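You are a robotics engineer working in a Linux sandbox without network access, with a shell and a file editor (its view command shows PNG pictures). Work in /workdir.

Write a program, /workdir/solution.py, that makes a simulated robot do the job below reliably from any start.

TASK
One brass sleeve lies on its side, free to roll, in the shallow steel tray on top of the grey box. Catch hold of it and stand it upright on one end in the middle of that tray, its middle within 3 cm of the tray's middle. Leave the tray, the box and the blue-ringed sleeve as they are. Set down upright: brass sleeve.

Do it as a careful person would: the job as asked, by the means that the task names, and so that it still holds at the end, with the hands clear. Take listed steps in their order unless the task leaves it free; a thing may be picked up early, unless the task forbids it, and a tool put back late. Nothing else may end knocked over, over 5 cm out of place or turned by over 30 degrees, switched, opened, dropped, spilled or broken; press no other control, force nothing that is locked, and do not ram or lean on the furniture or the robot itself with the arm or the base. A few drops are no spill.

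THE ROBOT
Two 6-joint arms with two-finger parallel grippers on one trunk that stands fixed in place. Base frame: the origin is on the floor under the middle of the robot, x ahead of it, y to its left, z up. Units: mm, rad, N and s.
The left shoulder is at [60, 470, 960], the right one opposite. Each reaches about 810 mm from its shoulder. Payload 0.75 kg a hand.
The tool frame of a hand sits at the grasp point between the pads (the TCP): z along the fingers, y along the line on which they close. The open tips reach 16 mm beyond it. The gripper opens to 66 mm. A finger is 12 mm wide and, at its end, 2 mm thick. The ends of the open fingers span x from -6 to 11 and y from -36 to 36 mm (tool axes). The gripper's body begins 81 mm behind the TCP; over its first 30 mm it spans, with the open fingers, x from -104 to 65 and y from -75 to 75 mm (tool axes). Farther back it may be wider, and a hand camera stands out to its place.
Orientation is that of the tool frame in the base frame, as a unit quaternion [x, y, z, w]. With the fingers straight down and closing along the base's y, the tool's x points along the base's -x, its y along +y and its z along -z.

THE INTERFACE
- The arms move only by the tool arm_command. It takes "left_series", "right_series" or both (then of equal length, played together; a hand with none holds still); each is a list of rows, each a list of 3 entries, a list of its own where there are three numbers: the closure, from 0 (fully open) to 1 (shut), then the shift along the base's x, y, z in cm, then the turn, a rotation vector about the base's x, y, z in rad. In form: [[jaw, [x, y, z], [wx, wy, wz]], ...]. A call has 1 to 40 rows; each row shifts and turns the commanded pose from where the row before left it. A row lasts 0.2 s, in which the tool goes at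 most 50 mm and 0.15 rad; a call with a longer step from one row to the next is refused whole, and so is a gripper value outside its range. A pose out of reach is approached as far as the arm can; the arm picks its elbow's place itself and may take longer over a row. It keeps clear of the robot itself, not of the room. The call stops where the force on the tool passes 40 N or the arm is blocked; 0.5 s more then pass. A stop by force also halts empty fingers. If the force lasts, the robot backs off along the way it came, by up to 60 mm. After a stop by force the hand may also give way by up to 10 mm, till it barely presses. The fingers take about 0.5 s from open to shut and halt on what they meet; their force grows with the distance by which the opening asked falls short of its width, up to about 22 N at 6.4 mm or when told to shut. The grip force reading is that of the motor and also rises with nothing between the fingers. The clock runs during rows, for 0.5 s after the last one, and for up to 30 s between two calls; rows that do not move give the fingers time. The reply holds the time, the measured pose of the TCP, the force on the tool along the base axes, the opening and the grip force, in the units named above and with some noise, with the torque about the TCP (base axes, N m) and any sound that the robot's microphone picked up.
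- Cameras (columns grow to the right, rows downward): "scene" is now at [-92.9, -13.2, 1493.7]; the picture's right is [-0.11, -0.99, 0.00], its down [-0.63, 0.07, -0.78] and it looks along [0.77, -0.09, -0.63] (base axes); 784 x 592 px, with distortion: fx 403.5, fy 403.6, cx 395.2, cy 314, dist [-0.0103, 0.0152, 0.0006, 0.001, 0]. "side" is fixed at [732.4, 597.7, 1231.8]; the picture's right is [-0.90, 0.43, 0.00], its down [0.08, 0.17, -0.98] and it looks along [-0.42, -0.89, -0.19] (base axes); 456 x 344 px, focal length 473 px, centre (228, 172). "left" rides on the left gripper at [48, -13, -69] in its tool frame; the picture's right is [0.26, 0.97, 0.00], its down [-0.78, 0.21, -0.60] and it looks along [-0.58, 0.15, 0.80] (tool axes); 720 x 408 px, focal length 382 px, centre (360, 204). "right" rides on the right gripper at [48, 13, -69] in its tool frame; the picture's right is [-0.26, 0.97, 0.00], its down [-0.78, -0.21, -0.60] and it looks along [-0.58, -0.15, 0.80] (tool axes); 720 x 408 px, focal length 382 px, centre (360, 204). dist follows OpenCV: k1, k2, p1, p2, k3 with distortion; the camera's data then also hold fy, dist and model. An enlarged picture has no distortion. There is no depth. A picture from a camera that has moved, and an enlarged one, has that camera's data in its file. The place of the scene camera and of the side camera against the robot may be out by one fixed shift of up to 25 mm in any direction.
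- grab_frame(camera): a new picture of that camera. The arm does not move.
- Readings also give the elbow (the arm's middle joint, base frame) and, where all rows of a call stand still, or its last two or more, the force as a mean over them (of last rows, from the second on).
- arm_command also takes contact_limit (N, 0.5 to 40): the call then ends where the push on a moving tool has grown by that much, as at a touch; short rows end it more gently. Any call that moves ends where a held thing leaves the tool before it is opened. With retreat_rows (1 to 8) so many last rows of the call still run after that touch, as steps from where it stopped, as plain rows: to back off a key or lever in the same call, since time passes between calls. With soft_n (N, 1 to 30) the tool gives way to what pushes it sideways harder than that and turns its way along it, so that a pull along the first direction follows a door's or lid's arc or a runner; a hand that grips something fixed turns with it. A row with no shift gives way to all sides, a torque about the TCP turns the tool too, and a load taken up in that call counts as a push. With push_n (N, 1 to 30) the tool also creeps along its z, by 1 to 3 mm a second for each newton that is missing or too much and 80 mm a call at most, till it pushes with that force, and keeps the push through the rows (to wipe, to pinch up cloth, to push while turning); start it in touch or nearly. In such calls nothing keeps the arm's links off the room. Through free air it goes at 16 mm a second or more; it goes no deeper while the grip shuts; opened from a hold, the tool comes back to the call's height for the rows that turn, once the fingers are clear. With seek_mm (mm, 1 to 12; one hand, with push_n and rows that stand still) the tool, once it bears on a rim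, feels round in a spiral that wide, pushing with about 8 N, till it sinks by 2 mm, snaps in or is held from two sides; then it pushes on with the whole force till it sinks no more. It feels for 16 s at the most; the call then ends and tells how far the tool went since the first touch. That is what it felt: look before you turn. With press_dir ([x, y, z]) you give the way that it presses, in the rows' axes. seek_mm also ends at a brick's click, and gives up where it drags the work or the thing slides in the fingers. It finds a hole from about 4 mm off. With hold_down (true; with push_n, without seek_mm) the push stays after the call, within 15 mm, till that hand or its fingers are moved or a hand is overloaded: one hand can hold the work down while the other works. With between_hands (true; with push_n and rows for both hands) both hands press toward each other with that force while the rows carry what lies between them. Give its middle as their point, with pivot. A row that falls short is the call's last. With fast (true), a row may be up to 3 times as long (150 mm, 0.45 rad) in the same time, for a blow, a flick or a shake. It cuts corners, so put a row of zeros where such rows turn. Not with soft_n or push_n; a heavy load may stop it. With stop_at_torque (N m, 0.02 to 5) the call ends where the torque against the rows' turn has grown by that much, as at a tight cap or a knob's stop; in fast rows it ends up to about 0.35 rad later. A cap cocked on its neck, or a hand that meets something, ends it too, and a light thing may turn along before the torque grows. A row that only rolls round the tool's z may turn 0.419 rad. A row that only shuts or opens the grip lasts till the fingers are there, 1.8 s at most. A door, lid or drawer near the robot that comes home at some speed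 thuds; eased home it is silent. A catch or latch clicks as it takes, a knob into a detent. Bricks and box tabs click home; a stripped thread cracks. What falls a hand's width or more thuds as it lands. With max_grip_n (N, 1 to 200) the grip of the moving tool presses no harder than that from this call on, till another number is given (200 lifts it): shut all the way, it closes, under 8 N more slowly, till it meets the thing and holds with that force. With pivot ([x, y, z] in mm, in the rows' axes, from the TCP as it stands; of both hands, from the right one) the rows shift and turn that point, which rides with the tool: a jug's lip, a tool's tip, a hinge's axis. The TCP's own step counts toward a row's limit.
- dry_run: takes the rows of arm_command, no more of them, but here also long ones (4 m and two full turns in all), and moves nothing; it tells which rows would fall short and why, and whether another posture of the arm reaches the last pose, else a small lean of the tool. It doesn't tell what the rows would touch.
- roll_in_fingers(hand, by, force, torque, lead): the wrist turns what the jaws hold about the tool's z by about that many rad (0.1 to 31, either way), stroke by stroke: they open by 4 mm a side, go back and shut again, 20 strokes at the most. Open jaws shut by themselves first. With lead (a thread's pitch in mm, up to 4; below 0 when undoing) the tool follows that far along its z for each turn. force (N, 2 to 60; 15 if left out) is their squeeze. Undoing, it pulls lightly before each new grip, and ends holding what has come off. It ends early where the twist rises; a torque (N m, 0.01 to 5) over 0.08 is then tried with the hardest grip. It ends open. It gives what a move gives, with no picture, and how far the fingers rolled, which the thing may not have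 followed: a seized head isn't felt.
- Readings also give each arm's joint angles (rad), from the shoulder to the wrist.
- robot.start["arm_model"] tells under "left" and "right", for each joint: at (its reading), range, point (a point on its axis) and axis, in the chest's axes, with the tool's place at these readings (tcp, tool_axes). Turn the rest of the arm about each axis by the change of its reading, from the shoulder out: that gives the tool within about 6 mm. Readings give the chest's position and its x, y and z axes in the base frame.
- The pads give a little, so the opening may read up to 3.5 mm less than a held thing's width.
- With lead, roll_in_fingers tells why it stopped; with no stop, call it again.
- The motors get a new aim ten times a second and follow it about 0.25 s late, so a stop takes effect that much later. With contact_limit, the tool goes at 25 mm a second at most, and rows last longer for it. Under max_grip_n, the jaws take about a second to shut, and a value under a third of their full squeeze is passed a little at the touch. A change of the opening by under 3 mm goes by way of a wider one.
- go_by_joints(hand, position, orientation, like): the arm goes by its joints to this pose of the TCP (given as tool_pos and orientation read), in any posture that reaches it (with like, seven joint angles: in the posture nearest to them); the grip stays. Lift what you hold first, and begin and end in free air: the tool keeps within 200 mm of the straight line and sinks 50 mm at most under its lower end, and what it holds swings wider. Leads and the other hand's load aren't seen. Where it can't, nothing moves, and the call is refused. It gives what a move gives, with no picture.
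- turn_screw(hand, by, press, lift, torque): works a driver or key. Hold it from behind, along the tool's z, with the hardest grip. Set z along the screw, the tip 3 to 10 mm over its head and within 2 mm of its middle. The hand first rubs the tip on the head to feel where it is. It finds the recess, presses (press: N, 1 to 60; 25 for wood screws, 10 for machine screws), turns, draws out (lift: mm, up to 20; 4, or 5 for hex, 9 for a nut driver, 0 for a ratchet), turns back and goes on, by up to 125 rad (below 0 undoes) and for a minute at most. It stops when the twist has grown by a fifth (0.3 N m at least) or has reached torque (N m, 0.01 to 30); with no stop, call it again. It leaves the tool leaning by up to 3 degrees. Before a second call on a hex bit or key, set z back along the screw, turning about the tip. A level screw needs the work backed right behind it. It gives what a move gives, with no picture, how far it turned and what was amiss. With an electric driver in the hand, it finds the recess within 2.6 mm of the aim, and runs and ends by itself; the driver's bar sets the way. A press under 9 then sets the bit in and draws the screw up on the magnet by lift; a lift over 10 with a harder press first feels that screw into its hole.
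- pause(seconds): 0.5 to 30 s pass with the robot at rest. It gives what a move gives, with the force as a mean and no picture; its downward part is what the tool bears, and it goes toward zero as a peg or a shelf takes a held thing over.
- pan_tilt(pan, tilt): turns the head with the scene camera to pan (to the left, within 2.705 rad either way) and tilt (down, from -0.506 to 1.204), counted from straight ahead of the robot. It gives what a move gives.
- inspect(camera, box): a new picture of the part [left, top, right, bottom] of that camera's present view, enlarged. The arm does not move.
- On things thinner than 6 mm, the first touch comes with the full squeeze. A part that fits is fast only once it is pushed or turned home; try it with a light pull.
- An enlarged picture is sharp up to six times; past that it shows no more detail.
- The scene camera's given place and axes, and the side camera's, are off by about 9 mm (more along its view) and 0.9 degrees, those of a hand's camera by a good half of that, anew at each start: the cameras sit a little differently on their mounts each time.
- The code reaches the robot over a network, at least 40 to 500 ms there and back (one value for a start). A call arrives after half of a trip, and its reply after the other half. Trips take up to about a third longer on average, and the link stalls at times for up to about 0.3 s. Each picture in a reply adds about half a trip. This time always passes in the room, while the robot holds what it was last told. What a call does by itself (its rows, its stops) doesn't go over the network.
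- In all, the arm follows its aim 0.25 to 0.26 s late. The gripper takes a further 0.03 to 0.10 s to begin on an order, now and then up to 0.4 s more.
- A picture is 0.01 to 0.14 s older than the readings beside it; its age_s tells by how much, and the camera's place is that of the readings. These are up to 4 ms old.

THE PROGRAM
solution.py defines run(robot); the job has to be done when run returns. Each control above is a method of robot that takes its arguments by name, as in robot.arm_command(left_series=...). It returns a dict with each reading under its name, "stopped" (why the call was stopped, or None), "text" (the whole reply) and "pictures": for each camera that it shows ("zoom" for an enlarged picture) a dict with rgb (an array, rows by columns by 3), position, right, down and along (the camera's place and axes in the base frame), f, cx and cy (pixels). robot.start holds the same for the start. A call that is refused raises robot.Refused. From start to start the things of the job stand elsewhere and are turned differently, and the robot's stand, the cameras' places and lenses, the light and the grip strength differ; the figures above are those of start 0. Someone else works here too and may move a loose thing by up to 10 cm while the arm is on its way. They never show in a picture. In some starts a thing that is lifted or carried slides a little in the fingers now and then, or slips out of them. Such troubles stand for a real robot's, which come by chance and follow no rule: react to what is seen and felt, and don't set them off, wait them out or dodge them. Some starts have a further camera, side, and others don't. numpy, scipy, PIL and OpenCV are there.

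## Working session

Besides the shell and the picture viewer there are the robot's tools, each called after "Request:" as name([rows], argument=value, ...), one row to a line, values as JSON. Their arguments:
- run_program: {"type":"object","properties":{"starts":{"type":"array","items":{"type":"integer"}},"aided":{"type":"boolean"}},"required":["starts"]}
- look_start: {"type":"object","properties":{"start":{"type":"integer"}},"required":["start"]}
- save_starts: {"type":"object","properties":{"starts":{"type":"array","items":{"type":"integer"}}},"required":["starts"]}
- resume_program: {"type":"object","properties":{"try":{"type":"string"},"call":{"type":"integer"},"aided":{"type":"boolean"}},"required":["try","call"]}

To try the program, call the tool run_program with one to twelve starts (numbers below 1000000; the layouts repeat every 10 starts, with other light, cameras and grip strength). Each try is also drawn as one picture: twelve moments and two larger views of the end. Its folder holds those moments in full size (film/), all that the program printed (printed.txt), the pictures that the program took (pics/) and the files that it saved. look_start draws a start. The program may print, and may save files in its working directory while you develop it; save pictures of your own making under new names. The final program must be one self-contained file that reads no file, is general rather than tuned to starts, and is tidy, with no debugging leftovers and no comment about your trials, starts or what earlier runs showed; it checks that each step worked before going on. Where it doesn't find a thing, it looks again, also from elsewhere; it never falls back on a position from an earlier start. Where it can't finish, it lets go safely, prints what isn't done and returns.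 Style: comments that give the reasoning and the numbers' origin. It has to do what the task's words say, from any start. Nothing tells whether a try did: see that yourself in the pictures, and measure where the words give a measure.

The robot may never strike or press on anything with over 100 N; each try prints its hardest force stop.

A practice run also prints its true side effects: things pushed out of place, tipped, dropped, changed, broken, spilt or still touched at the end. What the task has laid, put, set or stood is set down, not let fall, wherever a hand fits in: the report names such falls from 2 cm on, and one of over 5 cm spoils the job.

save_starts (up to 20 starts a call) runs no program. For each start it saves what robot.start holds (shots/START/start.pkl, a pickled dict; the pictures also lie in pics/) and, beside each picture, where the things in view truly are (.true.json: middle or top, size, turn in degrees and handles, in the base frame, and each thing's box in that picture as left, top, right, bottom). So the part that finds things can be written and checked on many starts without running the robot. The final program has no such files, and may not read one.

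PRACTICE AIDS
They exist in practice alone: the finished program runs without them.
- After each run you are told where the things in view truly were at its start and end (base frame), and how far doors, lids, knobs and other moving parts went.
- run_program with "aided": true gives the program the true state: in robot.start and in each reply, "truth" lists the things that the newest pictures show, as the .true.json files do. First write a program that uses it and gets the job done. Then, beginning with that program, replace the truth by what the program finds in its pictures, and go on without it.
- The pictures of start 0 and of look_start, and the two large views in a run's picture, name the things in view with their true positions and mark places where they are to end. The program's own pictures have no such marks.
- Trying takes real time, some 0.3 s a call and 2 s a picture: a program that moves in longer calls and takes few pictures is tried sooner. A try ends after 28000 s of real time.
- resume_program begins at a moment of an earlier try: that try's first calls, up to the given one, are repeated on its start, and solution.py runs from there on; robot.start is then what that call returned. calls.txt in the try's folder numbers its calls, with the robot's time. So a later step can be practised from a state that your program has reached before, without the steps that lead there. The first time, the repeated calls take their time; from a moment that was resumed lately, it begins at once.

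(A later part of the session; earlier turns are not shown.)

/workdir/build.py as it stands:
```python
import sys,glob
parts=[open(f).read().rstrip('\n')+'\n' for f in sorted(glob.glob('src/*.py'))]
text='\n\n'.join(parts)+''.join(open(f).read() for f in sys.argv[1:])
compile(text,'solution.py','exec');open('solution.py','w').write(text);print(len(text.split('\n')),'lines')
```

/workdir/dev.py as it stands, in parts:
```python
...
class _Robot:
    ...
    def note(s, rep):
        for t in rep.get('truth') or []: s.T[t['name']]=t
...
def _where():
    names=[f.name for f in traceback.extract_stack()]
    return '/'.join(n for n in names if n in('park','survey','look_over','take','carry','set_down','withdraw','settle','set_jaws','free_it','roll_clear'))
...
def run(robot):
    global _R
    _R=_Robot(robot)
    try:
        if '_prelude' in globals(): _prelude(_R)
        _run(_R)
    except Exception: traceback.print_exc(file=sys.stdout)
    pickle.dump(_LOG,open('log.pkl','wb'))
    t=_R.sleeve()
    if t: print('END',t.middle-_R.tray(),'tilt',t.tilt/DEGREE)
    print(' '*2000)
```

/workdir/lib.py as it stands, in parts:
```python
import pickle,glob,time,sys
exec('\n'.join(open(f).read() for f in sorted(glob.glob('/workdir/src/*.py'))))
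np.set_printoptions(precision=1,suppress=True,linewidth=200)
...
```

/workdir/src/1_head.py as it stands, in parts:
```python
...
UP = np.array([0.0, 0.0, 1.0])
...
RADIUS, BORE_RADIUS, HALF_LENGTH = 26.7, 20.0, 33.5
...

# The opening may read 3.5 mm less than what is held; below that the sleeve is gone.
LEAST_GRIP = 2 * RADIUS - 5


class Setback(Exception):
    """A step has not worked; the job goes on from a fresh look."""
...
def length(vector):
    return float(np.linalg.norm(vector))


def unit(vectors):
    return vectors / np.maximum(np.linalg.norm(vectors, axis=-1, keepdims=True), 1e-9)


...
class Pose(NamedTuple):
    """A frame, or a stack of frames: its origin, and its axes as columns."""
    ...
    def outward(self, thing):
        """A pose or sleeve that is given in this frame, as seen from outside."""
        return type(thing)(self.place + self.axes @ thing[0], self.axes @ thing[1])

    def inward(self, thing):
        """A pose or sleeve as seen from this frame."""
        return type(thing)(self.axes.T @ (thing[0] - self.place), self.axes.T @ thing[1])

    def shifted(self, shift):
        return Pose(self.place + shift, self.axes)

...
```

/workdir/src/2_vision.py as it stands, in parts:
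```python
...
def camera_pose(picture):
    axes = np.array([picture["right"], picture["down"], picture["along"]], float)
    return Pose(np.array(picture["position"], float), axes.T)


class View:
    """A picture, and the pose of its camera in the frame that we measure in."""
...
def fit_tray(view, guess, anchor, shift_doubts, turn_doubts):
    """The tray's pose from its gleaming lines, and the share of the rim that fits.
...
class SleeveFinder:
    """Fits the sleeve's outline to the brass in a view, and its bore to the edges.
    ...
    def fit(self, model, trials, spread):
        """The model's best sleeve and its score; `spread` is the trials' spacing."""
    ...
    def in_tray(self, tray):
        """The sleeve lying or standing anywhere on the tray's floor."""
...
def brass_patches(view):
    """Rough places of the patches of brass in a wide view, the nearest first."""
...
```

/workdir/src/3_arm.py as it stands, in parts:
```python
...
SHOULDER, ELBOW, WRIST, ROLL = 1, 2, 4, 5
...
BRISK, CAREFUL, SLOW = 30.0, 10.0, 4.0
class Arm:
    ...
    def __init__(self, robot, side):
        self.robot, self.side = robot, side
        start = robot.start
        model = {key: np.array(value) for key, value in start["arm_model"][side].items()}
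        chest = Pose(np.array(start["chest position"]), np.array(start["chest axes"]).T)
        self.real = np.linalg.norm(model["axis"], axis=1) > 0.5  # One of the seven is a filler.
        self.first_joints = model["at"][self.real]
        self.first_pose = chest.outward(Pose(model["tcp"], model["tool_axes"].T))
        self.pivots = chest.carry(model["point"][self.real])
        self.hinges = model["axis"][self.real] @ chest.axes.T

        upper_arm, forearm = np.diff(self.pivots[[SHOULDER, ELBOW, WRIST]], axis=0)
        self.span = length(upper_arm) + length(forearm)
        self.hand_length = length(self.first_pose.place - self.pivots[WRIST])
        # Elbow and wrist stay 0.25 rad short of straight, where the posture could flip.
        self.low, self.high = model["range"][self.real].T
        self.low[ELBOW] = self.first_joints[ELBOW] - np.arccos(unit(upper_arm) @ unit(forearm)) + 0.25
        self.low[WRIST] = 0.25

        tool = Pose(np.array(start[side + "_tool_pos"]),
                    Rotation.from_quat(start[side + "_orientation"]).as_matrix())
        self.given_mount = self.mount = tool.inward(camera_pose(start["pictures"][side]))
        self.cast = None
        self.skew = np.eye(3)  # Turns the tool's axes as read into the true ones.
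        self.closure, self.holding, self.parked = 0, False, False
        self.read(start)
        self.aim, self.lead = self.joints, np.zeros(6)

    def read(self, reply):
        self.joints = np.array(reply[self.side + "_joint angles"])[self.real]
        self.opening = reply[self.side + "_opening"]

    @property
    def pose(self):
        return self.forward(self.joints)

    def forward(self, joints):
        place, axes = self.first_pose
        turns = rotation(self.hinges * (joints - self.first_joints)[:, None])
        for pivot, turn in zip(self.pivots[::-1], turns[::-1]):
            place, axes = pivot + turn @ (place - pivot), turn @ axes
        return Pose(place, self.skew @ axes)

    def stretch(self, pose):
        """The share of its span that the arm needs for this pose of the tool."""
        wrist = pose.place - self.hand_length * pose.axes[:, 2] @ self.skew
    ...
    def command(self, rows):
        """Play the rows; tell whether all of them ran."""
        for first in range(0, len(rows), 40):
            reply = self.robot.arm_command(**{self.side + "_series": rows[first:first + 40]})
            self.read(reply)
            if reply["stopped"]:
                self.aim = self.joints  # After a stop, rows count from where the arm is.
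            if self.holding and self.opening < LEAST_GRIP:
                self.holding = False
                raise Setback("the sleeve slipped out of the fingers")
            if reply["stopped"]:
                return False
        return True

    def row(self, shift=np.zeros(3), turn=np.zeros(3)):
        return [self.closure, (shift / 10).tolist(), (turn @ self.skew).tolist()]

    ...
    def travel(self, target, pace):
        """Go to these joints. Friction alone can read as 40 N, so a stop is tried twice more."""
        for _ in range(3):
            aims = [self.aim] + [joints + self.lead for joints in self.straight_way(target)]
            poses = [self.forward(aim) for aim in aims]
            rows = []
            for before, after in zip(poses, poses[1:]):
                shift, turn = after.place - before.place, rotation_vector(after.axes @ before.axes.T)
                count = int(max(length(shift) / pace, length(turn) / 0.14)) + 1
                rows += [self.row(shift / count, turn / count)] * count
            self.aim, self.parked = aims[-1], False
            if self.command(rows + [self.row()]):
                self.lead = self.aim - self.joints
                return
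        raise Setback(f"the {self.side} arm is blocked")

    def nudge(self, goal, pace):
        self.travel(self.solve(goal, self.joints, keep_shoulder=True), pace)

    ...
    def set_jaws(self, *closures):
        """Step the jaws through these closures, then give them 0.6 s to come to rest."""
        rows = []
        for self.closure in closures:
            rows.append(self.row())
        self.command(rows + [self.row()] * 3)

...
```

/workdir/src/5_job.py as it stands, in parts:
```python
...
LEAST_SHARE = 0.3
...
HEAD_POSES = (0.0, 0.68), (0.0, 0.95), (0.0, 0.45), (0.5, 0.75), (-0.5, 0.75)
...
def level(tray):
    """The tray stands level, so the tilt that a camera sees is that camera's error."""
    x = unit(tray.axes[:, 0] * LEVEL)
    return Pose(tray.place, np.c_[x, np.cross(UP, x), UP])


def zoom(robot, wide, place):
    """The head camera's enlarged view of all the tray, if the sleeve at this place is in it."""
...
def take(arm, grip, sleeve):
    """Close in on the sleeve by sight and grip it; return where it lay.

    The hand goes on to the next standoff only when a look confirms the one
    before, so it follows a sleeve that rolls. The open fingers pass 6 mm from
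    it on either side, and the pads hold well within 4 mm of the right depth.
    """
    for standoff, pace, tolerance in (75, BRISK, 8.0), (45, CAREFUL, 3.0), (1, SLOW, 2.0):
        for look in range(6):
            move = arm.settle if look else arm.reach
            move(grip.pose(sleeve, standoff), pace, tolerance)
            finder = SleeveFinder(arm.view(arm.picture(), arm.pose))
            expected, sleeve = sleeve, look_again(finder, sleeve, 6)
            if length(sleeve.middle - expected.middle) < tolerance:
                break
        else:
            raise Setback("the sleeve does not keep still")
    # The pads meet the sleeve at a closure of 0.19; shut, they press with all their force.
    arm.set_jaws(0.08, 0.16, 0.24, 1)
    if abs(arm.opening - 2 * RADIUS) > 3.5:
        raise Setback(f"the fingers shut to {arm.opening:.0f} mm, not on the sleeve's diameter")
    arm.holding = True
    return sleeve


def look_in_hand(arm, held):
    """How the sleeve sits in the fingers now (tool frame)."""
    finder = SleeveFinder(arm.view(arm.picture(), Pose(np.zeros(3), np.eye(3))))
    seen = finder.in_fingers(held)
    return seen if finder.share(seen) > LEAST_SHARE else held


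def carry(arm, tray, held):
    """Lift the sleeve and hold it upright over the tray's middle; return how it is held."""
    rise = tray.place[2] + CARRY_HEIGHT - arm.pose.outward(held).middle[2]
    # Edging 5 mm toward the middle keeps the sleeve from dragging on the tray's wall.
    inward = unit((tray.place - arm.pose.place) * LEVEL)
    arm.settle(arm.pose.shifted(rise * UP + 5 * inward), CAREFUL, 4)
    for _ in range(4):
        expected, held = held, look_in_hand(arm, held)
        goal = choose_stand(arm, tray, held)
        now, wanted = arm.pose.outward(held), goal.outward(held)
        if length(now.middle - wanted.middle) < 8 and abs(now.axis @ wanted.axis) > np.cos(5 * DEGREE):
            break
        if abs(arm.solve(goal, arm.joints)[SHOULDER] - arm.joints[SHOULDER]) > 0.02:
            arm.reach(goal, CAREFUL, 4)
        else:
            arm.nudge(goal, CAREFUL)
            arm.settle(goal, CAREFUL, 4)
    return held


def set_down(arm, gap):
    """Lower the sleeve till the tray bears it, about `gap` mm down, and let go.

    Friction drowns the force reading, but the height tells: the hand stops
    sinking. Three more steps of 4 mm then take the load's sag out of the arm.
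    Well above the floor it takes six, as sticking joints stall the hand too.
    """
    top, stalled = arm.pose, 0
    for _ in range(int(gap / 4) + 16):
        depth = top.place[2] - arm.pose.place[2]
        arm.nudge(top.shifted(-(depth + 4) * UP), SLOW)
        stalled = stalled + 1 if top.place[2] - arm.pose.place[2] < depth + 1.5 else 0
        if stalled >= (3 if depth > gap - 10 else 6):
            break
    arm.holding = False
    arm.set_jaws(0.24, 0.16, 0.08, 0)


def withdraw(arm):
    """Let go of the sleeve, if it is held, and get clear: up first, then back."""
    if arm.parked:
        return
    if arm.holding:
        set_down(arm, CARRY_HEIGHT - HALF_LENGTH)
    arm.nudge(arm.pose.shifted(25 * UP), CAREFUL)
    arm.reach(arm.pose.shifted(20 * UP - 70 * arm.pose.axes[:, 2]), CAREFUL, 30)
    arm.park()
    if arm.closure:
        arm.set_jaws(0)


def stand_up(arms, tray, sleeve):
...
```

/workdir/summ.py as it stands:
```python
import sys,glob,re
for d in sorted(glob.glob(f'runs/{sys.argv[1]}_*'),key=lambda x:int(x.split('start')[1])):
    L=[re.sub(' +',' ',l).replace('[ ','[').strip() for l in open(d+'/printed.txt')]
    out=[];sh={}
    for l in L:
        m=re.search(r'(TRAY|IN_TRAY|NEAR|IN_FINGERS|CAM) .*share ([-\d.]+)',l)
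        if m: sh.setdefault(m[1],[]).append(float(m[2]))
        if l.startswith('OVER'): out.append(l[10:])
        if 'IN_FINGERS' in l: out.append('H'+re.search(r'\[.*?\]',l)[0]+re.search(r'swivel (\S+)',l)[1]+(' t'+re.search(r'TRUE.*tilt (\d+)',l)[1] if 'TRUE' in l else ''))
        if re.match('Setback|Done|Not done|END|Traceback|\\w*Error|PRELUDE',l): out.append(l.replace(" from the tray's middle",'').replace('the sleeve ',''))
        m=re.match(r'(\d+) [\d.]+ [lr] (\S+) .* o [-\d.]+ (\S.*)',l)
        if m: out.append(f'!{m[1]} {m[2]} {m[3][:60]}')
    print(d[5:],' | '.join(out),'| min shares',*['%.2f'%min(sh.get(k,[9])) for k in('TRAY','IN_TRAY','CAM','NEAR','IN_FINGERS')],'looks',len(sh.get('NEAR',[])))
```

View /workdir/pics/m.png

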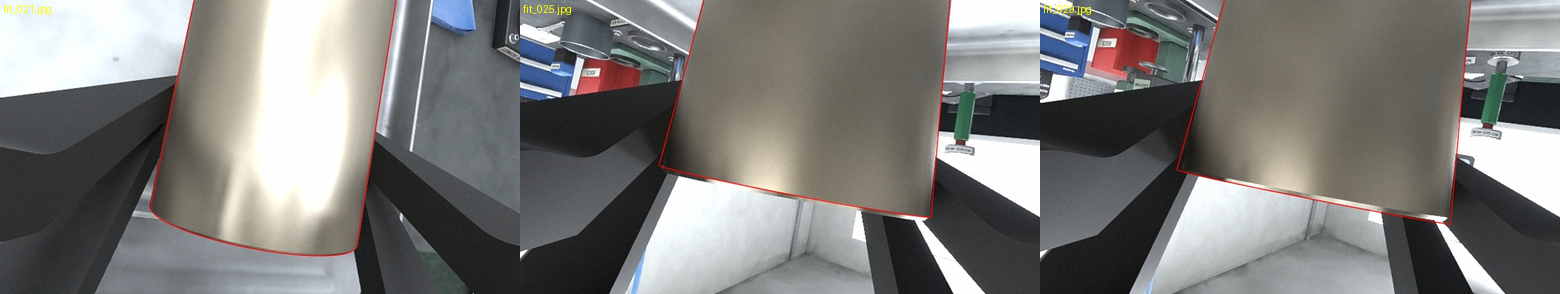

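```bash
cd /workdir && cat > ed.py <<'E'
import re
def sub(f,a,b):
    f=[g for g in __import__('glob').glob('/workdir/src/*.py') if f in g][0] if not f.endswith('.py') else f
    s=open(f).read(); assert s.count(a)==1,(f,a,s.count(a)); open(f,'w').write(s.replace(a,b))
def func(f,name,new):
    """replace a top-level def"""
    f=[g for g in __import__('glob').glob('/workdir/src/*.py') if f in g][0]
    s=open(f).read(); m=re.search(r'^def %s\(.*?(?=^\n\n\S|\Z)'%name,s,re.S|re.M); assert m,name
    open(f,'w').write(s[:m.start()]+new.strip('\n')+'\n'+s[m.end():])
E
python - <<'E'
from ed import *
sub('head','''
# The opening may read 3.5 mm less than what is held; below that the sleeve is gone.
LEAST_GRIP = 2 * RADIUS - 5
''','')
sub('arm','self.closure, self.holding, self.parked = 0, False, False','self.closure, self.parked = 0, False')
sub('arm','''    def forward(self, joints):''','''    @property
    def holding(self):
        """Fingers that are told to shut stay apart only while something is between them."""
        return self.closure == 1 and self.opening > 3

    def forward(self, joints):''')
sub('arm','''        for first in range(0, len(rows), 40):
            reply = self.robot.arm_command(**{self.side + "_series": rows[first:first + 40]})
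            self.read(reply)
            if reply["stopped"]:
                self.aim = self.joints  # After a stop, rows count from where the arm is.
            if self.holding and self.opening < LEAST_GRIP:
                self.holding = False
                raise Setback("the sleeve slipped out of the fingers")
            if reply["stopped"]:
                return False
''','''        for first in range(0, len(rows), 40):
            reply = self.robot.arm_command(**{self.side + "_series": rows[first:first + 40]})
            self.read(reply)
            if reply["stopped"]:
                self.aim = self.joints  # After a stop, rows count from where the arm is.
                return False
''')
sub('arm','''        for _ in range(3):
            aims''','''        loaded = self.holding
        for _ in range(3):
            aims''')
sub('arm','''            if self.command(rows + [self.row()]):
''','''            arrived = self.command(rows + [self.row()])
            if loaded and not self.holding:
                raise Setback("the sleeve slipped out of the fingers")
            if arrived:
''')
sub('arm','''        rows = []
        for self.closure in closures:
            rows.append(self.row())
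        self.command(rows + [self.row()] * 3)
''','''        self.closure = closures[-1]
        self.command([[closure, [0, 0, 0], [0, 0, 0]] for closure in closures] + [self.row()] * 3)
''')
func('job','survey','''
def tray_around(view, place):
    """The best fit of a tray around the brass at this place, and its share.

    Dark flanks make a patch seem smaller, and so up to a quarter farther, than it is.
    """
    sight = place - view.camera.place
    shift_doubts = np.array([[45, 0, 0], [0, 50, 0], 50 * unit(sight)])
    fits = [fit_tray(view, Pose(anchor - RADIUS * UP, np.eye(3)), anchor,
                     shift_doubts, np.diag([0.012, 0.012, 0.3]))
            for anchor in view.camera.place + np.outer([0.76, 0.89, 1.02], sight)]
    return max(fits, key=lambda fit: fit[1])


def survey(robot, arms):
    """The tray and the sleeve by the head camera. Other brass has no tray around it."""
    for pan, tilt in HEAD_POSES:
        robot.pan_tilt(pan=pan, tilt=tilt)
        picture = robot.grab_frame(camera="scene")["pictures"]["scene"]
        wide = View(picture, camera_pose(picture))
        finds = []
        for place in brass_patches(wide):
            # The arms reach 81 cm, and what they can get at lies below the parked hands.
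            if all(length(place - arm.pivots[SHOULDER]) > 1000 or place[2] > arm.pose.place[2]
                   for arm in arms):
                continue
            view = zoom(robot, wide, place)
            tray, share = tray_around(view, place)
            if share > LEAST_SHARE:
                finder = SleeveFinder(view)
                sleeve = finder.in_tray(tray)
                finds.append((min(share, finder.share(sleeve)), tray, sleeve))
        share, tray, sleeve = max(finds, key=lambda find: find[0], default=(0, None, None))
        if share > LEAST_SHARE:
            return level(tray), level(tray).outward(tray.inward(sleeve))
    raise Setback("the head camera finds no tray with a sleeve in it")
''')
sub('job','''        raise Setback(f"the fingers shut to {arm.opening:.0f} mm, not on the sleeve's diameter")
    arm.holding = True
''','''        arm.set_jaws(0)
        raise Setback("the fingers did not shut on the sleeve's diameter")
''')
sub('job','''    for _ in range(int(gap / 4) + 16):
        depth = top.place[2] - arm.pose.place[2]
        arm.nudge(top.shifted(-(depth + 4) * UP), SLOW)
        stalled = stalled + 1 if top.place[2] - arm.pose.place[2] < depth + 1.5 else 0
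        if stalled >= (3 if depth > gap - 10 else 6):
            break
    arm.holding = False
    arm.set_jaws(0.24, 0.16, 0.08, 0)
''','''    try:
        for _ in range(int(gap / 4) + 16):
            depth = top.place[2] - arm.pose.place[2]
            arm.nudge(top.shifted(-(depth + 4) * UP), SLOW)
            stalled = stalled + 1 if top.place[2] - arm.pose.place[2] < depth + 1.5 else 0
            if stalled >= (3 if depth > gap - 10 else 6):
                break
    finally:  # A hand that is blocked on its way down has reached the floor as well.
        arm.set_jaws(0.24, 0.16, 0.08, 0)
''')
sub('job','expected, held = held, look_in_hand(arm, held)','held = look_in_hand(arm, held)')
E
cat > f_slip.py <<'E'

def _prelude(R):
    rnd=np.random.default_rng(int(sum(R.start['left_tool_pos'])*10+R.start['pictures']['scene']['f']*100))
    real=R.r.arm_command; state={'s':0}; part=rnd.uniform(0.0,0.85)
    def arm_command(**kw):
        key=[k for k in kw if 'series' in k][0]; rows=kw[key]; R.n+=1
        if state['s']==0 and 'carry' in _where() and len(rows)>12:
            k=max(int(part*len(rows)),1); state['s']=1
            real(**{key:rows[:k]}); rep=real(**{key:rows[k:]},max_grip_n=1)
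            R.note(R.r.grab_frame(camera='scene')); t=R.sleeve()
            print('PRELUDE slip at %.2f'%part,rep['stopped'],rep[key[:-6]+'opening'],t.middle-R.tray(),t.axis)
        elif state['s']==1:
            state['s']=2; rep=real(**kw,max_grip_n=200)
        else: rep=real(**kw)
        R.note(rep); return rep
    R.arm_command=arm_command
E
python - <<'E'
from ed import *
sub('dev.py',"    print(' '*2000)","    print('.'*700)")
sub('summ.py',"        if l.startswith('OVER')","        if l.startswith('GRIP'): out.append(l[5:-5])\n        if 'IN_TRAY' in l and 'TRUE' in l: out.append('@'+re.search(r'TRUE (\\[.*?\\])',l)[1]+re.search(r'tilt \\S+ yaw \\S+',l)[0])\n        if 0 and l.startswith('OVER')")
E
python build.py dev.py f_slip.py
```

```text
1093 lines
```

Request:
run_program(starts=[25,26,27,28,29,32], aided=true)

```text
start 25: the program ran to its end; ended at 93 s after 52 calls; force stops 0; side effects: none; picture: runs/013_start25/film.png
truly, at the start (base frame, mm): brass sleeve middle [515.0, 33.0, 1010.0], turned -90.0 degrees; blank tray top [570.0, 33.0, 983.0], turned -90.0 degrees; steel tray middle [570.0, 33.0, 990.0], turned -90.0 degrees; box lid middle [570.0, 33.0, 967.0], turned 0.0 degrees; shipping box middle [570.0, 33.0, 911.0], turned 0.0 degrees
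truly, at the end (base frame, mm): brass sleeve middle [573.0, 34.0, 1017.0], turned 36.0 degrees; blank tray top [570.0, 33.0, 983.0], turned -90.0 degrees; steel tray middle [570.0, 33.0, 990.0], turned -90.0 degrees; box lid middle [570.0, 33.0, 967.0], turned 0.0 degrees
truly, parts that move: parts scale tare button slides from 0 (shut) to 2 (open) mm: -0 at the start, -0 to -0 on the way, -0 at the end; slide back button slides from 0 (shut) to 4 (open) mm: -0 at the start, -0 to -0 on the way, -0 at the end; slide out button slides from 0 (shut) to 4 (open) mm: -0 at the start, -0 to -0 on the way, -0 at the end
23  49] F30 o 48.5 
 42  74.9 l set_down/set_jaws      [ 581.2   26.4 1039.5] miss [-3.   1.3 -8.5] q [0.719 0.620 0.995 -0.087 0.583 0.140] lead [  7   1 -20 -54  11  52] F2 o 65.5 
 43  76.2 l withdraw               [ 579.1   29.3 1052. ] miss [ -2.1   2.9 -12.5] q [0.719 0.623 0.929 -0.082 0.682 0.141] lead [  7  -2 -24 -38   8  36] F20 o 65.5 
 44  78.9 l withdraw               [ 544.    61.1 1108. ] miss [ 5.6 -3.2 -8.9] q [0.717 0.426 1.066 -0.073 0.752 0.133] lead [ 10 -32  -2 -42   5  37] F26 o 65.5 
 45  82.3 l withdraw/park          [ 271.6  295.7 1149.3] miss [1.6 5.7 9.3] q [0.714 -0.286 1.573 -0.035 1.787 0.791] lead [  3 -12  11  -5   4  15] F15 o 65.5 
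    @48 TRAY [574.2  10.6 974. ] err [  4.2 -22.4  -9. ] turn [-0.3  0.4 -0.6] share 0.58 1.1s
    @48 TRAY [574.1  10.5 974.1] err [  4.1 -22.5  -8.9] turn [-0.4  0.4 -0.6] share 0.58 1.2s
    @48 TRAY [574.2  10.5 974. ] err [  4.2 -22.5  -9. ] turn [-0.3  0.4 -0.6] share 0.58 1.3s
    @48 IN_TRAY [ 577.4   11.4 1007.5] tilt 1 yaw 39 rel [ 3.1  0.7 33.5] relerr [ 0.1 -0.3 -0.5] share 0.56 TRUE [ 3.  1. 34.] tilt 0 err [  4.4 -22.6  -9.5] 0.9s
    @49 TRAY [ 442.6  186.1 1130.1] err [-127.4  153.1  147.1] turn [-0.4 -0.  -0.5] share 0.21 1.1s
    @49 TRAY [ 522.9  200.1 1067.1] err [-47.1 167.1  84.1] turn [-0.8 -0.2 -1. ] share 0.24 1.2s
    @49 TRAY [ 600.3  215.3 1005.9] err [ 30.3 182.3  22.9] turn [-0.1 -0.2 -0.2] share 0.26 1.1s
    @50 TRAY [ 368.  -470.9 1153.2] err [-202.  -503.9  170.2] turn [ 0.9 -0.4  3.4] share 0.15 1.0s
    @50 TRAY [ 487.6 -588.1 1085.3] err [ -82.4 -621.1  102.3] turn [0.3 0.4 1.7] share 0.13 1.0s
    @50 TRAY [ 598.7 -702.2 1020.6] err [  28.7 -735.2   37.6] turn [0.5 0.6 2.4] share 0.13 1.4s
Done: the sleeve stands 3 mm from the tray's middle.
END [ 3.  1. 34.] tilt 0.0
............................................................................................................................................................................................................................................................................................................................................................................................................................................................................................................................................................................................................................................................................................................................

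start 26: the program ran to its end; ended at 100 s after 46 calls; force stops 0; side effects: none; picture: runs/013_start26/film.png
truly, at the start (base frame, mm): brass sleeve middle [465.0, 63.0, 1010.0], turned -90.0 degrees; blank tray top [520.0, 63.0, 983.0], turned -90.0 degrees; steel tray middle [520.0, 63.0, 990.0], turned -90.0 degrees; box lid middle [520.0, 63.0, 967.0], turned 0.0 degrees; shipping box middle [520.0, 63.0, 911.0], turned 0.0 degrees
truly, at the end (base frame, mm): brass sleeve middle [516.0, 64.0, 1017.0], turned 78.0 degrees; blank tray top [520.0, 63.0, 983.0], turned -90.0 degrees; steel tray middle [520.0, 63.0, 990.0], turned -90.0 degrees; box lid middle [520.0, 63.0, 967.0], turned 0.0 degrees; shipping box middle [520.0, 63.0, 911.0], turned 0.0 degrees
truly, parts that move: parts scale tare button slides from 0 (shut) to 2 (open) mm: -0 at the start, -0 to -0 on the way, -0 at the end; slide back button slides from 0 (shut) to 4 (open) mm: -0 at the start, -0 to -0 on the way, -0 at the end
78.9 l set_down               [ 516.2   61.  1045.3] miss [ 1.2 -0.8  3.9] q [0.918 0.480 1.204 -0.822 0.894 1.011] lead [  0 -18 -14   0  22  10] F26 o 53.5 
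 36  80.5 l set_down               [ 516.6   62.6 1044.8] miss [1.6 0.7 3.6] q [0.916 0.478 1.208 -0.822 0.894 1.014] lead [  2 -16 -10   9  23  13] F21 o 53.5 
 37  83.5 l set_down/set_jaws      [ 514.5   64.6 1040.8] miss [-2.1  2.1 -4. ] q [0.915 0.476 1.215 -0.806 0.902 1.019] lead [  3 -14 -17  -7  15   8] F5 o 66.1 
 38  85.3 l withdraw               [ 512.5   67.1 1056. ] miss [-2.   2.5 -9.8] q [0.915 0.476 1.150 -0.752 0.976 0.956] lead [  4 -16 -32  -1  23   2] F11 o 66.1 
 39  88.4 l withdraw               [ 463.5   74.3 1118.3] miss [ 2.7 -1.2 -4.1] q [0.991 0.347 1.143 -0.730 1.136 0.915] lead [  7 -31 -21  -4  19   2] F9 o 66.1 
 40  91.7 l withdraw/park          [ 267.7  291.1 1152.6] miss [-2.3  1.1 12.6] q [0.789 -0.241 1.522 -0.112 1.862 0.728] lead [  5 -13   7  -5   7   7] F16 o 66.1 
    @43 TRAY [ 451.2   30.6 1037.2] err [-68.8 -32.4  54.2] turn [ 0.2  0.3 -0.6] share 0.32 1.2s
    @43 TRAY [518.   51.  972.2] err [ -2.  -12.  -10.8] turn [ 0.4  0.2 -0.5] share 0.53 1.2s
    @43 TRAY [518.   51.  972.2] err [ -2.  -12.  -10.8] turn [ 0.4  0.2 -0.5] share 0.53 1.2s
    @43 IN_TRAY [ 514.3   51.9 1005.7] tilt 0 yaw -63 rel [-3.8  1.  33.5] relerr [ 0.2  0.  -0.5] share 0.55 TRUE [-4.  1. 34.] tilt 0 err [ -1.7 -12.1 -11.3] 0.9s
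    @44 TRAY [ 420.   217.4 1122.4] err [-100.   154.4  139.4] turn [0.2 0.2 0.4] share 0.19 1.1s
    @44 TRAY [ 482.   232.6 1070. ] err [-38.  169.6  87. ] turn [-0.5 -0.  -0.3] share 0.20 1.0s
    @44 TRAY [ 547.1  251.1 1013.7] err [ 27.1 188.1  30.7] turn [0.1 0.6 0.4] share 0.25 1.1s
Done: the sleeve stands 4 mm from the tray's middle.
END [-4.  1. 34.] tilt 0.0
............................................................................................................................................................................................................................................................................................................................................................................................................................................................................................................................................................................................................................................................................................................................

start 27: the program ran to its end; ended at 103 s after 49 calls; force stops 0; side effects: none; picture: runs/013_start27/film.png
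truly, at the start (base frame, mm): brass sleeve middle [415.0, 69.0, 1010.0], turned -90.0 degrees; blank tray top [470.0, 69.0, 983.0], turned -90.0 degrees; steel tray middle [470.0, 69.0, 990.0], turned -90.0 degrees; box lid middle [470.0, 69.0, 967.0], turned 0.0 degrees; shipping box middle [470.0, 69.0, 911.0], turned 0.0 degrees; parts scale tare button middle [629.0, -96.0, 869.0], slid to -0.0 (shut 0.0, open 2.0)
truly, at the end (base frame, mm): brass sleeve middle [470.0, 77.0, 1017.0], turned 66.0 degrees; blank tray top [470.0, 69.0, 983.0], turned -90.0 degrees; steel tray middle [470.0, 69.0, 990.0], turned -90.0 degrees; box lid middle [470.0, 69.0, 967.0], turned 0.0 degrees; shipping box middle [470.0, 69.0, 911.0], turned 0.0 degrees
truly, parts that move: parts scale tare button slides from 0 (shut) to 2 (open) mm: -0 at the start, -0 to -0 on the way, -0 at the end; slide back button slides from 0 (shut) to 4 (open) mm: -0 at the start, -0 to -0 on the way, -0 at the end; slide out button slides from 0 (shut) to 4 (open) mm: -0 at the start, -0 to -0 on the way, -0 at the end
.815 0.969 1.161] lead [ -2 -14 -28   9  15  -9] F9 o 66.0 
 40  84.9 l withdraw               [ 427.3   80.5 1122.5] miss [ 1.4 -1.4 -7.7] q [1.056 0.248 1.285 -0.784 1.136 1.108] lead [  0 -23 -36   9  24 -14] F7 o 66.0 
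 41  87.8 l withdraw/park          [ 270.1  286.7 1154. ] miss [ 0.  -3.3 14. ] q [0.770 -0.251 1.525 -0.075 1.824 0.710] lead [  0 -19   8  -4  12   4] F15 o 66.0 
    @44 TRAY [ 304.6   29.1 1094.3] err [-165.4  -39.9  111.3] turn [-0.5 -0.   0.6] share 0.34 1.2s
    @44 TRAY [463.   68.2 984.5] err [-7.  -0.8  1.5] turn [-0.5  0.   0.5] share 0.62 1.1s
    @44 TRAY [463.1  68.2 984.4] err [-6.9 -0.8  1.4] turn [-0.5  0.1  0.5] share 0.62 1.2s
    @44 IN_TRAY [ 464.2   76.8 1017.9] tilt 0 yaw 84 rel [ 1.2  8.3 33.5] relerr [ 1.2  0.3 -0.5] share 0.53 TRUE [ 0.  8. 34.] tilt 0 err [-5.8 -0.2  0.9] 0.9s
    @45 TRAY [ 381.2  229.9 1134.3] err [-88.8 160.9 151.3] turn [0.4 0.6 1.5] share 0.23 1.1s
    @45 TRAY [ 451.5  249.1 1074. ] err [-18.5 180.1  91. ] turn [-0.9 -0.8  0. ] share 0.22 1.1s
    @45 TRAY [ 502.4  267.1 1025.3] err [ 32.4 198.1  42.3] turn [-0.3  0.7  0.8] share 0.25 1.0s
    @46 TRAY [648.3 136.9 971.4] err [178.3  67.9 -11.6] turn [ 0.1 -0.3  1.3] share 0.17 1.2s
    @46 TRAY [795.4 155.8 874.7] err [ 325.4   86.8 -108.3] turn [-0.3 -0.4  1.6] share 0.15 1.2s
    @46 TRAY [902.  152.1 793.8] err [ 432.    83.1 -189.2] turn [-0.1 -0.3  1.8] share 0.19 1.1s
    @47 TRAY [ 518.3 -609.2 1037.8] err [  48.3 -678.2   54.8] turn [0.  0.5 0.6] share 0.13 1.2s
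    @47 TRAY [ 659.5 -781.9  948.4] err [ 189.5 -850.9  -34.6] turn [-0.1 -0.4  1.1] share 0.15 1.1s
    @47 TRAY [ 873.1 -993.8  817.5] err [  403.1 -1062.8  -165.5] turn [-0.6  1.1 -0. ] share 0.18 1.0s
Done: the sleeve stands 8 mm from the tray's middle.
END [ 0.  8. 34.] tilt 0.0
............................................................................................................................................................................................................................................................................................................................................................................................................................................................................................................................................................................................................................................................................................................................

start 28: the program ran to its end; ended at 157 s after 94 calls; force stops 1, the hardest at 40 N; side effects: none; picture: runs/013_start28/film.png
truly, at the start (base frame, mm): brass sleeve middle [515.0, 81.0, 1010.0], turned -90.0 degrees; blank tray top [570.0, 81.0, 983.0], turned -90.0 degrees; steel tray middle [570.0, 81.0, 990.0], turned -90.0 degrees; box lid middle [570.0, 81.0, 967.0], turned 0.0 degrees; shipping box middle [570.0, 81.0, 911.0], turned 0.0 degrees
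truly, at the end (base frame, mm): brass sleeve middle [568.0, 80.0, 1017.0], turned 51.0 degrees; blank tray top [570.0, 81.0, 983.0], turned -90.0 degrees; steel tray middle [570.0, 81.0, 990.0], turned -90.0 degrees; box lid middle [570.0, 81.0, 967.0], turned 0.0 degrees; shipping box middle [570.0, 81.0, 911.0], turned 0.0 degrees
truly, parts that move: parts scale tare button slides from 0 (shut) to 2 (open) mm: -0 at the start, -0 to -0 on the way, -0 at the end; slide back button slides from 0 (shut) to 4 (open) mm: -0 at the start, -0 to -0 on the way, -0 at the end
20  -9   0] F31 o 53.1 
 84 139.7 l set_down/set_jaws      [ 567.8   87.1 1021.9] miss [ 0.9  2.7 -3. ] q [0.834 0.677 0.899 -0.730 1.098 1.175] lead [ -4 -33   5  15   1 -16] F13 o 65.9 
 85 141.0 l withdraw               [ 568.3   89.  1040.6] miss [ 0.5  1.9 -6.4] q [0.831 0.675 0.840 -0.709 1.143 1.134] lead [ -8 -36  -2  25   2 -19] F8 o 65.9 
 86 143.6 l withdraw               [ 517.1   85.9 1104.7] miss [ 2.3  1.  -0.8] q [0.909 0.557 0.826 -0.702 1.300 1.103] lead [ -1 -45  15  14  -6  -6] F8 o 65.9 
 87 146.6 l withdraw/park          [ 265.2  289.8 1158.5] miss [-4.8 -0.2 18.5] q [0.702 -0.257 1.513 0.028 1.854 0.738] lead [-16 -21  56  18 -25 -29] F16 o 65.9 
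    @90 TRAY [ 380.5  105.7 1103.8] err [-189.5   24.7  120.8] turn [-0.4  0.6  0.3] share 0.35 1.5s
    @90 TRAY [588.1 105.8 978.2] err [18.1 24.8 -4.8] turn [-0.1 -0.5  0.4] share 0.64 1.3s
    @90 TRAY [588.2 105.8 978.2] err [18.2 24.8 -4.8] turn [-0.1 -0.5  0.4] share 0.64 1.5s
    @90 IN_TRAY [ 587.2  105.1 1011.7] tilt 0 yaw -10 rel [-0.7 -0.8 33.5] relerr [ 1.3  0.2 -0.5] share 0.55 TRUE [-2. -1. 34.] tilt 0 err [19.2 25.1 -5.3] 1.0s
    @91 TRAY [ 497.6  269.6 1096.1] err [-72.4 188.6 113.1] turn [0.1 0.5 0.8] share 0.22 1.3s
    @91 TRAY [ 582.9  297.  1031.8] err [ 12.9 216.   48.8] turn [ 0.1 -0.1  0.8] share 0.25 1.3s
    @91 TRAY [645.3 317.  983.1] err [ 75.3 236.    0.1] turn [-0.2  0.4  0.6] share 0.26 1.1s
    @92 TRAY [ 560.3 -164.7 1156.4] err [  -9.7 -245.7  173.4] turn [ -0.4   0.  -23.6] share 0.09 1.6s
    @92 TRAY [ 745.5 -240.1 1096.8] err [ 175.5 -321.1  113.8] turn [ 0.  -0.1 -1.8] share 0.12 1.0s
    @92 TRAY [ 857.7 -303.6 1025.4] err [ 287.7 -384.6   42.4] turn [-0.4 -0.2 -0. ] share 0.12 1.1s
Done: the sleeve stands 1 mm from the tray's middle.
END [-2. -1. 34.] tilt 0.0
............................................................................................................................................................................................................................................................................................................................................................................................................................................................................................................................................................................................................................................................................................................................

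start 29: the program ran to its end; ended at 89 s after 51 calls; force stops 0; side effects: none; picture: runs/013_start29/film.png
truly, at the start (base frame, mm): brass sleeve middle [515.0, 22.0, 1010.0], turned -90.0 degrees; blank tray top [570.0, 22.0, 983.0], turned -90.0 degrees; steel tray middle [570.0, 22.0, 990.0], turned -90.0 degrees; box lid middle [570.0, 22.0, 967.0], turned 0.0 degrees; shipping box middle [570.0, 22.0, 911.0], turned 0.0 degrees
truly, at the end (base frame, mm): brass sleeve middle [560.0, 30.0, 1017.0], turned 32.0 degrees; blank tray top [570.0, 22.0, 983.0], turned -90.0 degrees; steel tray middle [570.0, 22.0, 990.0], turned -90.0 degrees; box lid middle [570.0, 22.0, 967.0], turned 0.0 degrees
truly, parts that move: parts scale tare button slides from 0 (shut) to 2 (open) mm: -0 at the start, -0 to -0 on the way, -0 at the end; slide back button slides from 0 (shut) to 4 (open) mm: -0 at the start, -0 to -0 on the way, -0 at the end; slide out button slides from 0 (shut) to 4 (open) mm: -0 at the start, -0 to -0 on the way, -0 at the end
lead [  9  -2 -29 -29  19  21] F23 o 66.0 
 42  74.8 l withdraw               [ 529.3   48.9 1101.5] miss [ 4.4 -4.1 -7.8] q [0.813 0.429 1.091 -0.379 0.771 0.473] lead [ 10 -31  -3 -35  13  29] F26 o 66.0 
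 43  78.0 l withdraw/park          [ 269.8  294.6 1149.6] miss [-0.2  4.6  9.6] q [0.731 -0.255 1.543 -0.049 1.838 0.768] lead [  3 -14  13  -9   4   5] F15 o 66.0 
    @46 TRAY [573.8  17.9 986.9] err [ 3.8 -4.1  3.9] turn [ 0.7 -0.9  0.4] share 0.49 0.9s
    @46 TRAY [573.8  17.9 986.9] err [ 3.8 -4.1  3.9] turn [ 0.7 -0.9  0.3] share 0.49 0.9s
    @46 TRAY [573.9  17.9 986.8] err [ 3.9 -4.1  3.8] turn [ 0.7 -0.9  0.4] share 0.49 0.9s
    @46 IN_TRAY [ 562.2   26.3 1020.2] tilt 1 yaw 37 rel [-11.2   8.9  33.5] relerr [-1.2  0.9 -0.5] share 0.49 TRUE [-10.   8.  34.] tilt 0 err [ 2.2 -3.7  3.2] 0.6s
    @47 TRAY [ 419.5  189.  1156. ] err [-150.5  167.   173. ] turn [ 0.2 -0.   0.7] share 0.22 0.9s
    @47 TRAY [ 506.2  206.1 1090.1] err [-63.8 184.1 107.1] turn [ 0.5 -0.4  1. ] share 0.23 1.0s
    @47 TRAY [ 579.7  220.2 1033.4] err [  9.7 198.2  50.4] turn [ 0.3 -0.3  0.8] share 0.26 0.9s
    @48 TRAY [ 437.8 -423.1 1172.4] err [-132.2 -445.1  189.4] turn [-0.4  0.2  0.1] share 0.15 1.2s
    @48 TRAY [ 519.6 -478.4 1131. ] err [ -50.4 -500.4  148. ] turn [-0.8 -0.2 -3.3] share 0.15 1.1s
    @48 TRAY [ 670.6 -608.2 1058.8] err [ 100.6 -630.2   75.8] turn [0.3 0.6 0.4] share 0.15 1.1s
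    @49 TRAY [ 733.8 -521.2 1118.4] err [ 163.8 -543.2  135.4] turn [-0.4  0.5 -0.7] share 0.19 1.2s
    @49 TRAY [ 832.  -586.9 1070.3] err [ 262.  -608.9   87.3] turn [-0.1  0.3 -0.7] share 0.17 1.1s
    @49 TRAY [ 963.2 -656.4 1006.4] err [ 393.2 -678.4   23.4] turn [-0.1  0.3 -0.3] share 0.21 1.0s
Done: the sleeve stands 14 mm from the tray's middle.
END [-10.   8.  34.] tilt 0.0
............................................................................................................................................................................................................................................................................................................................................................................................................................................................................................................................................................................................................................................................................................................................

start 32: the program ran to its end; ended at 99 s after 51 calls; force stops 0; side effects: none; picture: runs/013_start32/film.png
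truly, at the start (base frame, mm): brass sleeve middle [465.0, 6.0, 1010.0], turned -90.0 degrees; blank tray top [520.0, 6.0, 983.0], turned -90.0 degrees; steel tray middle [520.0, 6.0, 990.0], turned -90.0 degrees; box lid middle [520.0, 6.0, 967.0], turned 0.0 degrees; shipping box middle [520.0, 6.0, 911.0], turned 0.0 degrees
truly, at the end (base frame, mm): brass sleeve middle [520.0, 0.0, 1017.0], turned 133.0 degrees; blank tray top [520.0, 6.0, 983.0], turned -90.0 degrees; steel tray middle [520.0, 6.0, 990.0], turned -90.0 degrees; box lid middle [520.0, 6.0, 967.0], turned 0.0 degrees; shipping box middle [520.0, 6.0, 911.0], turned 0.0 degrees
truly, parts that move: parts scale tare button slides from 0 (shut) to 2 (open) mm: -0 at the start, -0 to -0 on the way, -0 at the end; slide back button slides from 0 (shut) to 4 (open) mm: -0 at the start, -0 to -0 on the way, -0 at the end
  -7  17   1] F32 o 53.5 
 41  80.5 r set_down/set_jaws      [ 521.5   -9.3 1028.6] miss [-2.7 -0.4 -3.9] q [0.911 0.660 0.883 -0.520 0.976 0.888] lead [  7 -11 -28  -9  11   7] F15 o 66.1 
 42  82.1 r withdraw               [ 517.7   -8.2 1052.2] miss [-3.8  1.1 -1.3] q [0.915 0.658 0.806 -0.489 1.044 0.833] lead [  5 -10 -22 -13   9   9] F19 o 66.1 
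 43  84.9 r withdraw               [ 470.6  -17.2 1112.3] miss [ 3.2  4.  -6.8] q [0.979 0.529 0.822 -0.497 1.183 0.831] lead [  7 -39   8 -17  -1  15] F16 o 66.1 
 44  88.4 r withdraw/park          [ 267.7 -293.2 1150.1] miss [-2.3 -3.3 10.1] q [0.641 -0.264 1.552 0.091 1.829 0.714] lead [  2 -13  19  -4  -3  -5] F17 o 66.1 
    @47 TRAY [547.8 -10.  971.9] err [ 27.8 -16.  -11.1] turn [-0.  -0.9 -0.4] share 0.58 1.2s
    @47 TRAY [547.8 -10.  971.8] err [ 27.8 -16.  -11.2] turn [-0.  -0.9 -0.4] share 0.58 0.9s
    @47 TRAY [547.8 -10.  971.8] err [ 27.8 -16.  -11.2] turn [-0.  -0.9 -0.4] share 0.58 0.8s
    @47 IN_TRAY [ 547.1  -15.8 1005.3] tilt 1 yaw -1 rel [-0.2 -5.8 33.5] relerr [-0.2  0.2 -0.5] share 0.54 TRUE [ 0. -6. 34.] tilt 0 err [ 27.1 -15.8 -11.7] 0.7s
    @48 TRAY [ 430.   172.7 1131.1] err [-90.  166.7 148.1] turn [ 0.1 -0.3  0.2] share 0.20 1.0s
    @48 TRAY [ 502.   183.6 1072.3] err [-18.  177.6  89.3] turn [-0. -0.  0.] share 0.24 1.1s
    @48 TRAY [ 567.8  192.5 1019.7] err [ 47.8 186.5  36.7] turn [-0.7 -0.4 -0.9] share 0.26 1.1s
    @49 TRAY [ 452.5 -407.4 1170. ] err [ -67.5 -413.4  187. ] turn [ 0.1 -1.  -2. ] share 0.21 1.1s
    @49 TRAY [ 492.  -543.  1086.5] err [ -28.  -549.   103.5] turn [0.8 0.4 1.9] share 0.11 1.6s
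    @49 TRAY [ 565.4 -637.8 1028.6] err [  45.4 -643.8   45.6] turn [0.1 0.1 0.5] share 0.10 0.9s
Done: the sleeve stands 6 mm from the tray's middle.
END [ 0. -6. 34.] tilt 0.0
............................................................................................................................................................................................................................................................................................................................................................................................................................................................................................................................................................................................................................................................................................................................
```

```bash
cd /workdir && python summ.py 013
```

```text
013_start25 @[-55. 0. 27.]tilt 90 yaw -1 | left heading -1 slope 48 lean -9 clear 6.1 stretch 0.937 | H[10.3 0.1 8.2]49 t90 | PRELUDE slip at 0.52 None 49.6 [-9. 7. 34.] [-0. 0. 1.] | H[32.9 0. 10.3]47 t4 | H[34.3 -0.2 10.5]46 t11 | @[3. 1. 34.]tilt 1 yaw 39 | Done: stands 3 mm. | END [3. 1. 34.] tilt 0.0 | min shares 0.13 0.52 0.66 0.47 0.53 looks 5
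013_start26 @[-55. 0. 27.]tilt 90 yaw -1 | left heading -1 slope 48 lean 0 clear 9.8 stretch 0.866 | H[10.5 0.4 7.7]48 t90 | PRELUDE slip at 0.32 None 54.0 [1. -3. 34.] [-0. 0. 1.] | H[16.5 0.4 19.6]50 t0 | H[16.5 0.4 19.7]50 t2 | @[-4. 1. 34.]tilt 0 yaw -63 | Done: stands 4 mm. | END [-4. 1. 34.] tilt 0.0 | min shares 0.09 0.55 0.61 0.60 0.49 looks 4
013_start27 @[-55. 0. 27.]tilt 90 yaw 1 | @[-55. 0. 27.]tilt 90 yaw -75 | left heading 1 slope 48 lean 0 clear 9.8 stretch 0.817 | H[9.5 0.4 5.2]47 t90 | PRELUDE slip at 0.58 None 50.1 [-7. 7. 34.] [-0. 0. 1.] | H[28.6 0.9 10.9]50 t0 | H[28.4 1. 11. ]50 t3 | @[0. 8. 34.]tilt 0 yaw 84 | Done: stands 8 mm. | END [0. 8. 34.] tilt 0.0 | min shares 0.10 0.13 0.62 0.53 0.46 looks 4
013_start28 @[-55. 0. 27.]tilt 90 yaw 0 | left heading 0 slope 48 lean 0 clear 9.8 stretch 0.873 | H[9.6 -0. 6.1]48 t90 | PRELUDE slip at 0.14 stopped in row 4 (left hand): the held thing left the tool; the commanded pose is now the measured one 43.5 [-40. -11. 27.] [1. 0.3 0. ] | !28 carry stopped in row 4 (left hand): the held thing left the tool;  | Setback: slipped out of the fingers. | @[-34. -27. 27.]tilt 90 yaw 19 | left heading 19 slope 48 lean -12 clear 4.5 stretch 0.948 | H[4.6 0.1 9.9]47 t90 | H[4.7 0.2 10.2]48 t9 | !69 carry stopped in row 3 (left hand): the force on the tool passed i | H[4.4 0.1 9.5]52 t2 | @[-2. -1. 34.]tilt 0 yaw -10 | Done: stands 1 mm. | END [-2. -1. 34.] tilt 0.0 | min shares 0.09 0.55 0.59 0.61 0.55 looks 9
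013_start29 @[-55. 0. 27.]tilt 89 yaw -1 | left heading -1 slope 51 lean -12 clear 4.1 stretch 0.951 | H[8.7 0.2 5.1]51 t89 | PRELUDE slip at 0.67 None 49.6 [-7. 5. 34.] [-0. 0. 1.] | H[6.1 -0.3 16.9]166 t1 | @[-10. 8. 34.]tilt 1 yaw 37 | Done: stands 14 mm. | END [-10. 8. 34.] tilt 0.0 | min shares 0.14 0.45 0.48 0.52 0.12 looks 4
013_start32 @[-55. 0. 27.]tilt 89 yaw -0 | right heading -0 slope 48 lean 3 clear 8.7 stretch 0.939 | H[7.6 -0.4 8.6]49 t90 | PRELUDE slip at 0.34 None 54.2 [3. -2. 34.] [-0. -0. 1.] | H[14.9 -0.5 15.5]49 t0 | H[14.9 -0.5 15.4]49 t1 | @[0. -6. 34.]tilt 1 yaw -1 | Done: stands 6 mm. | END [0. -6. 34.] tilt 0.0 | min shares 0.10 0.53 0.51 0.57 0.50 looks 5
```

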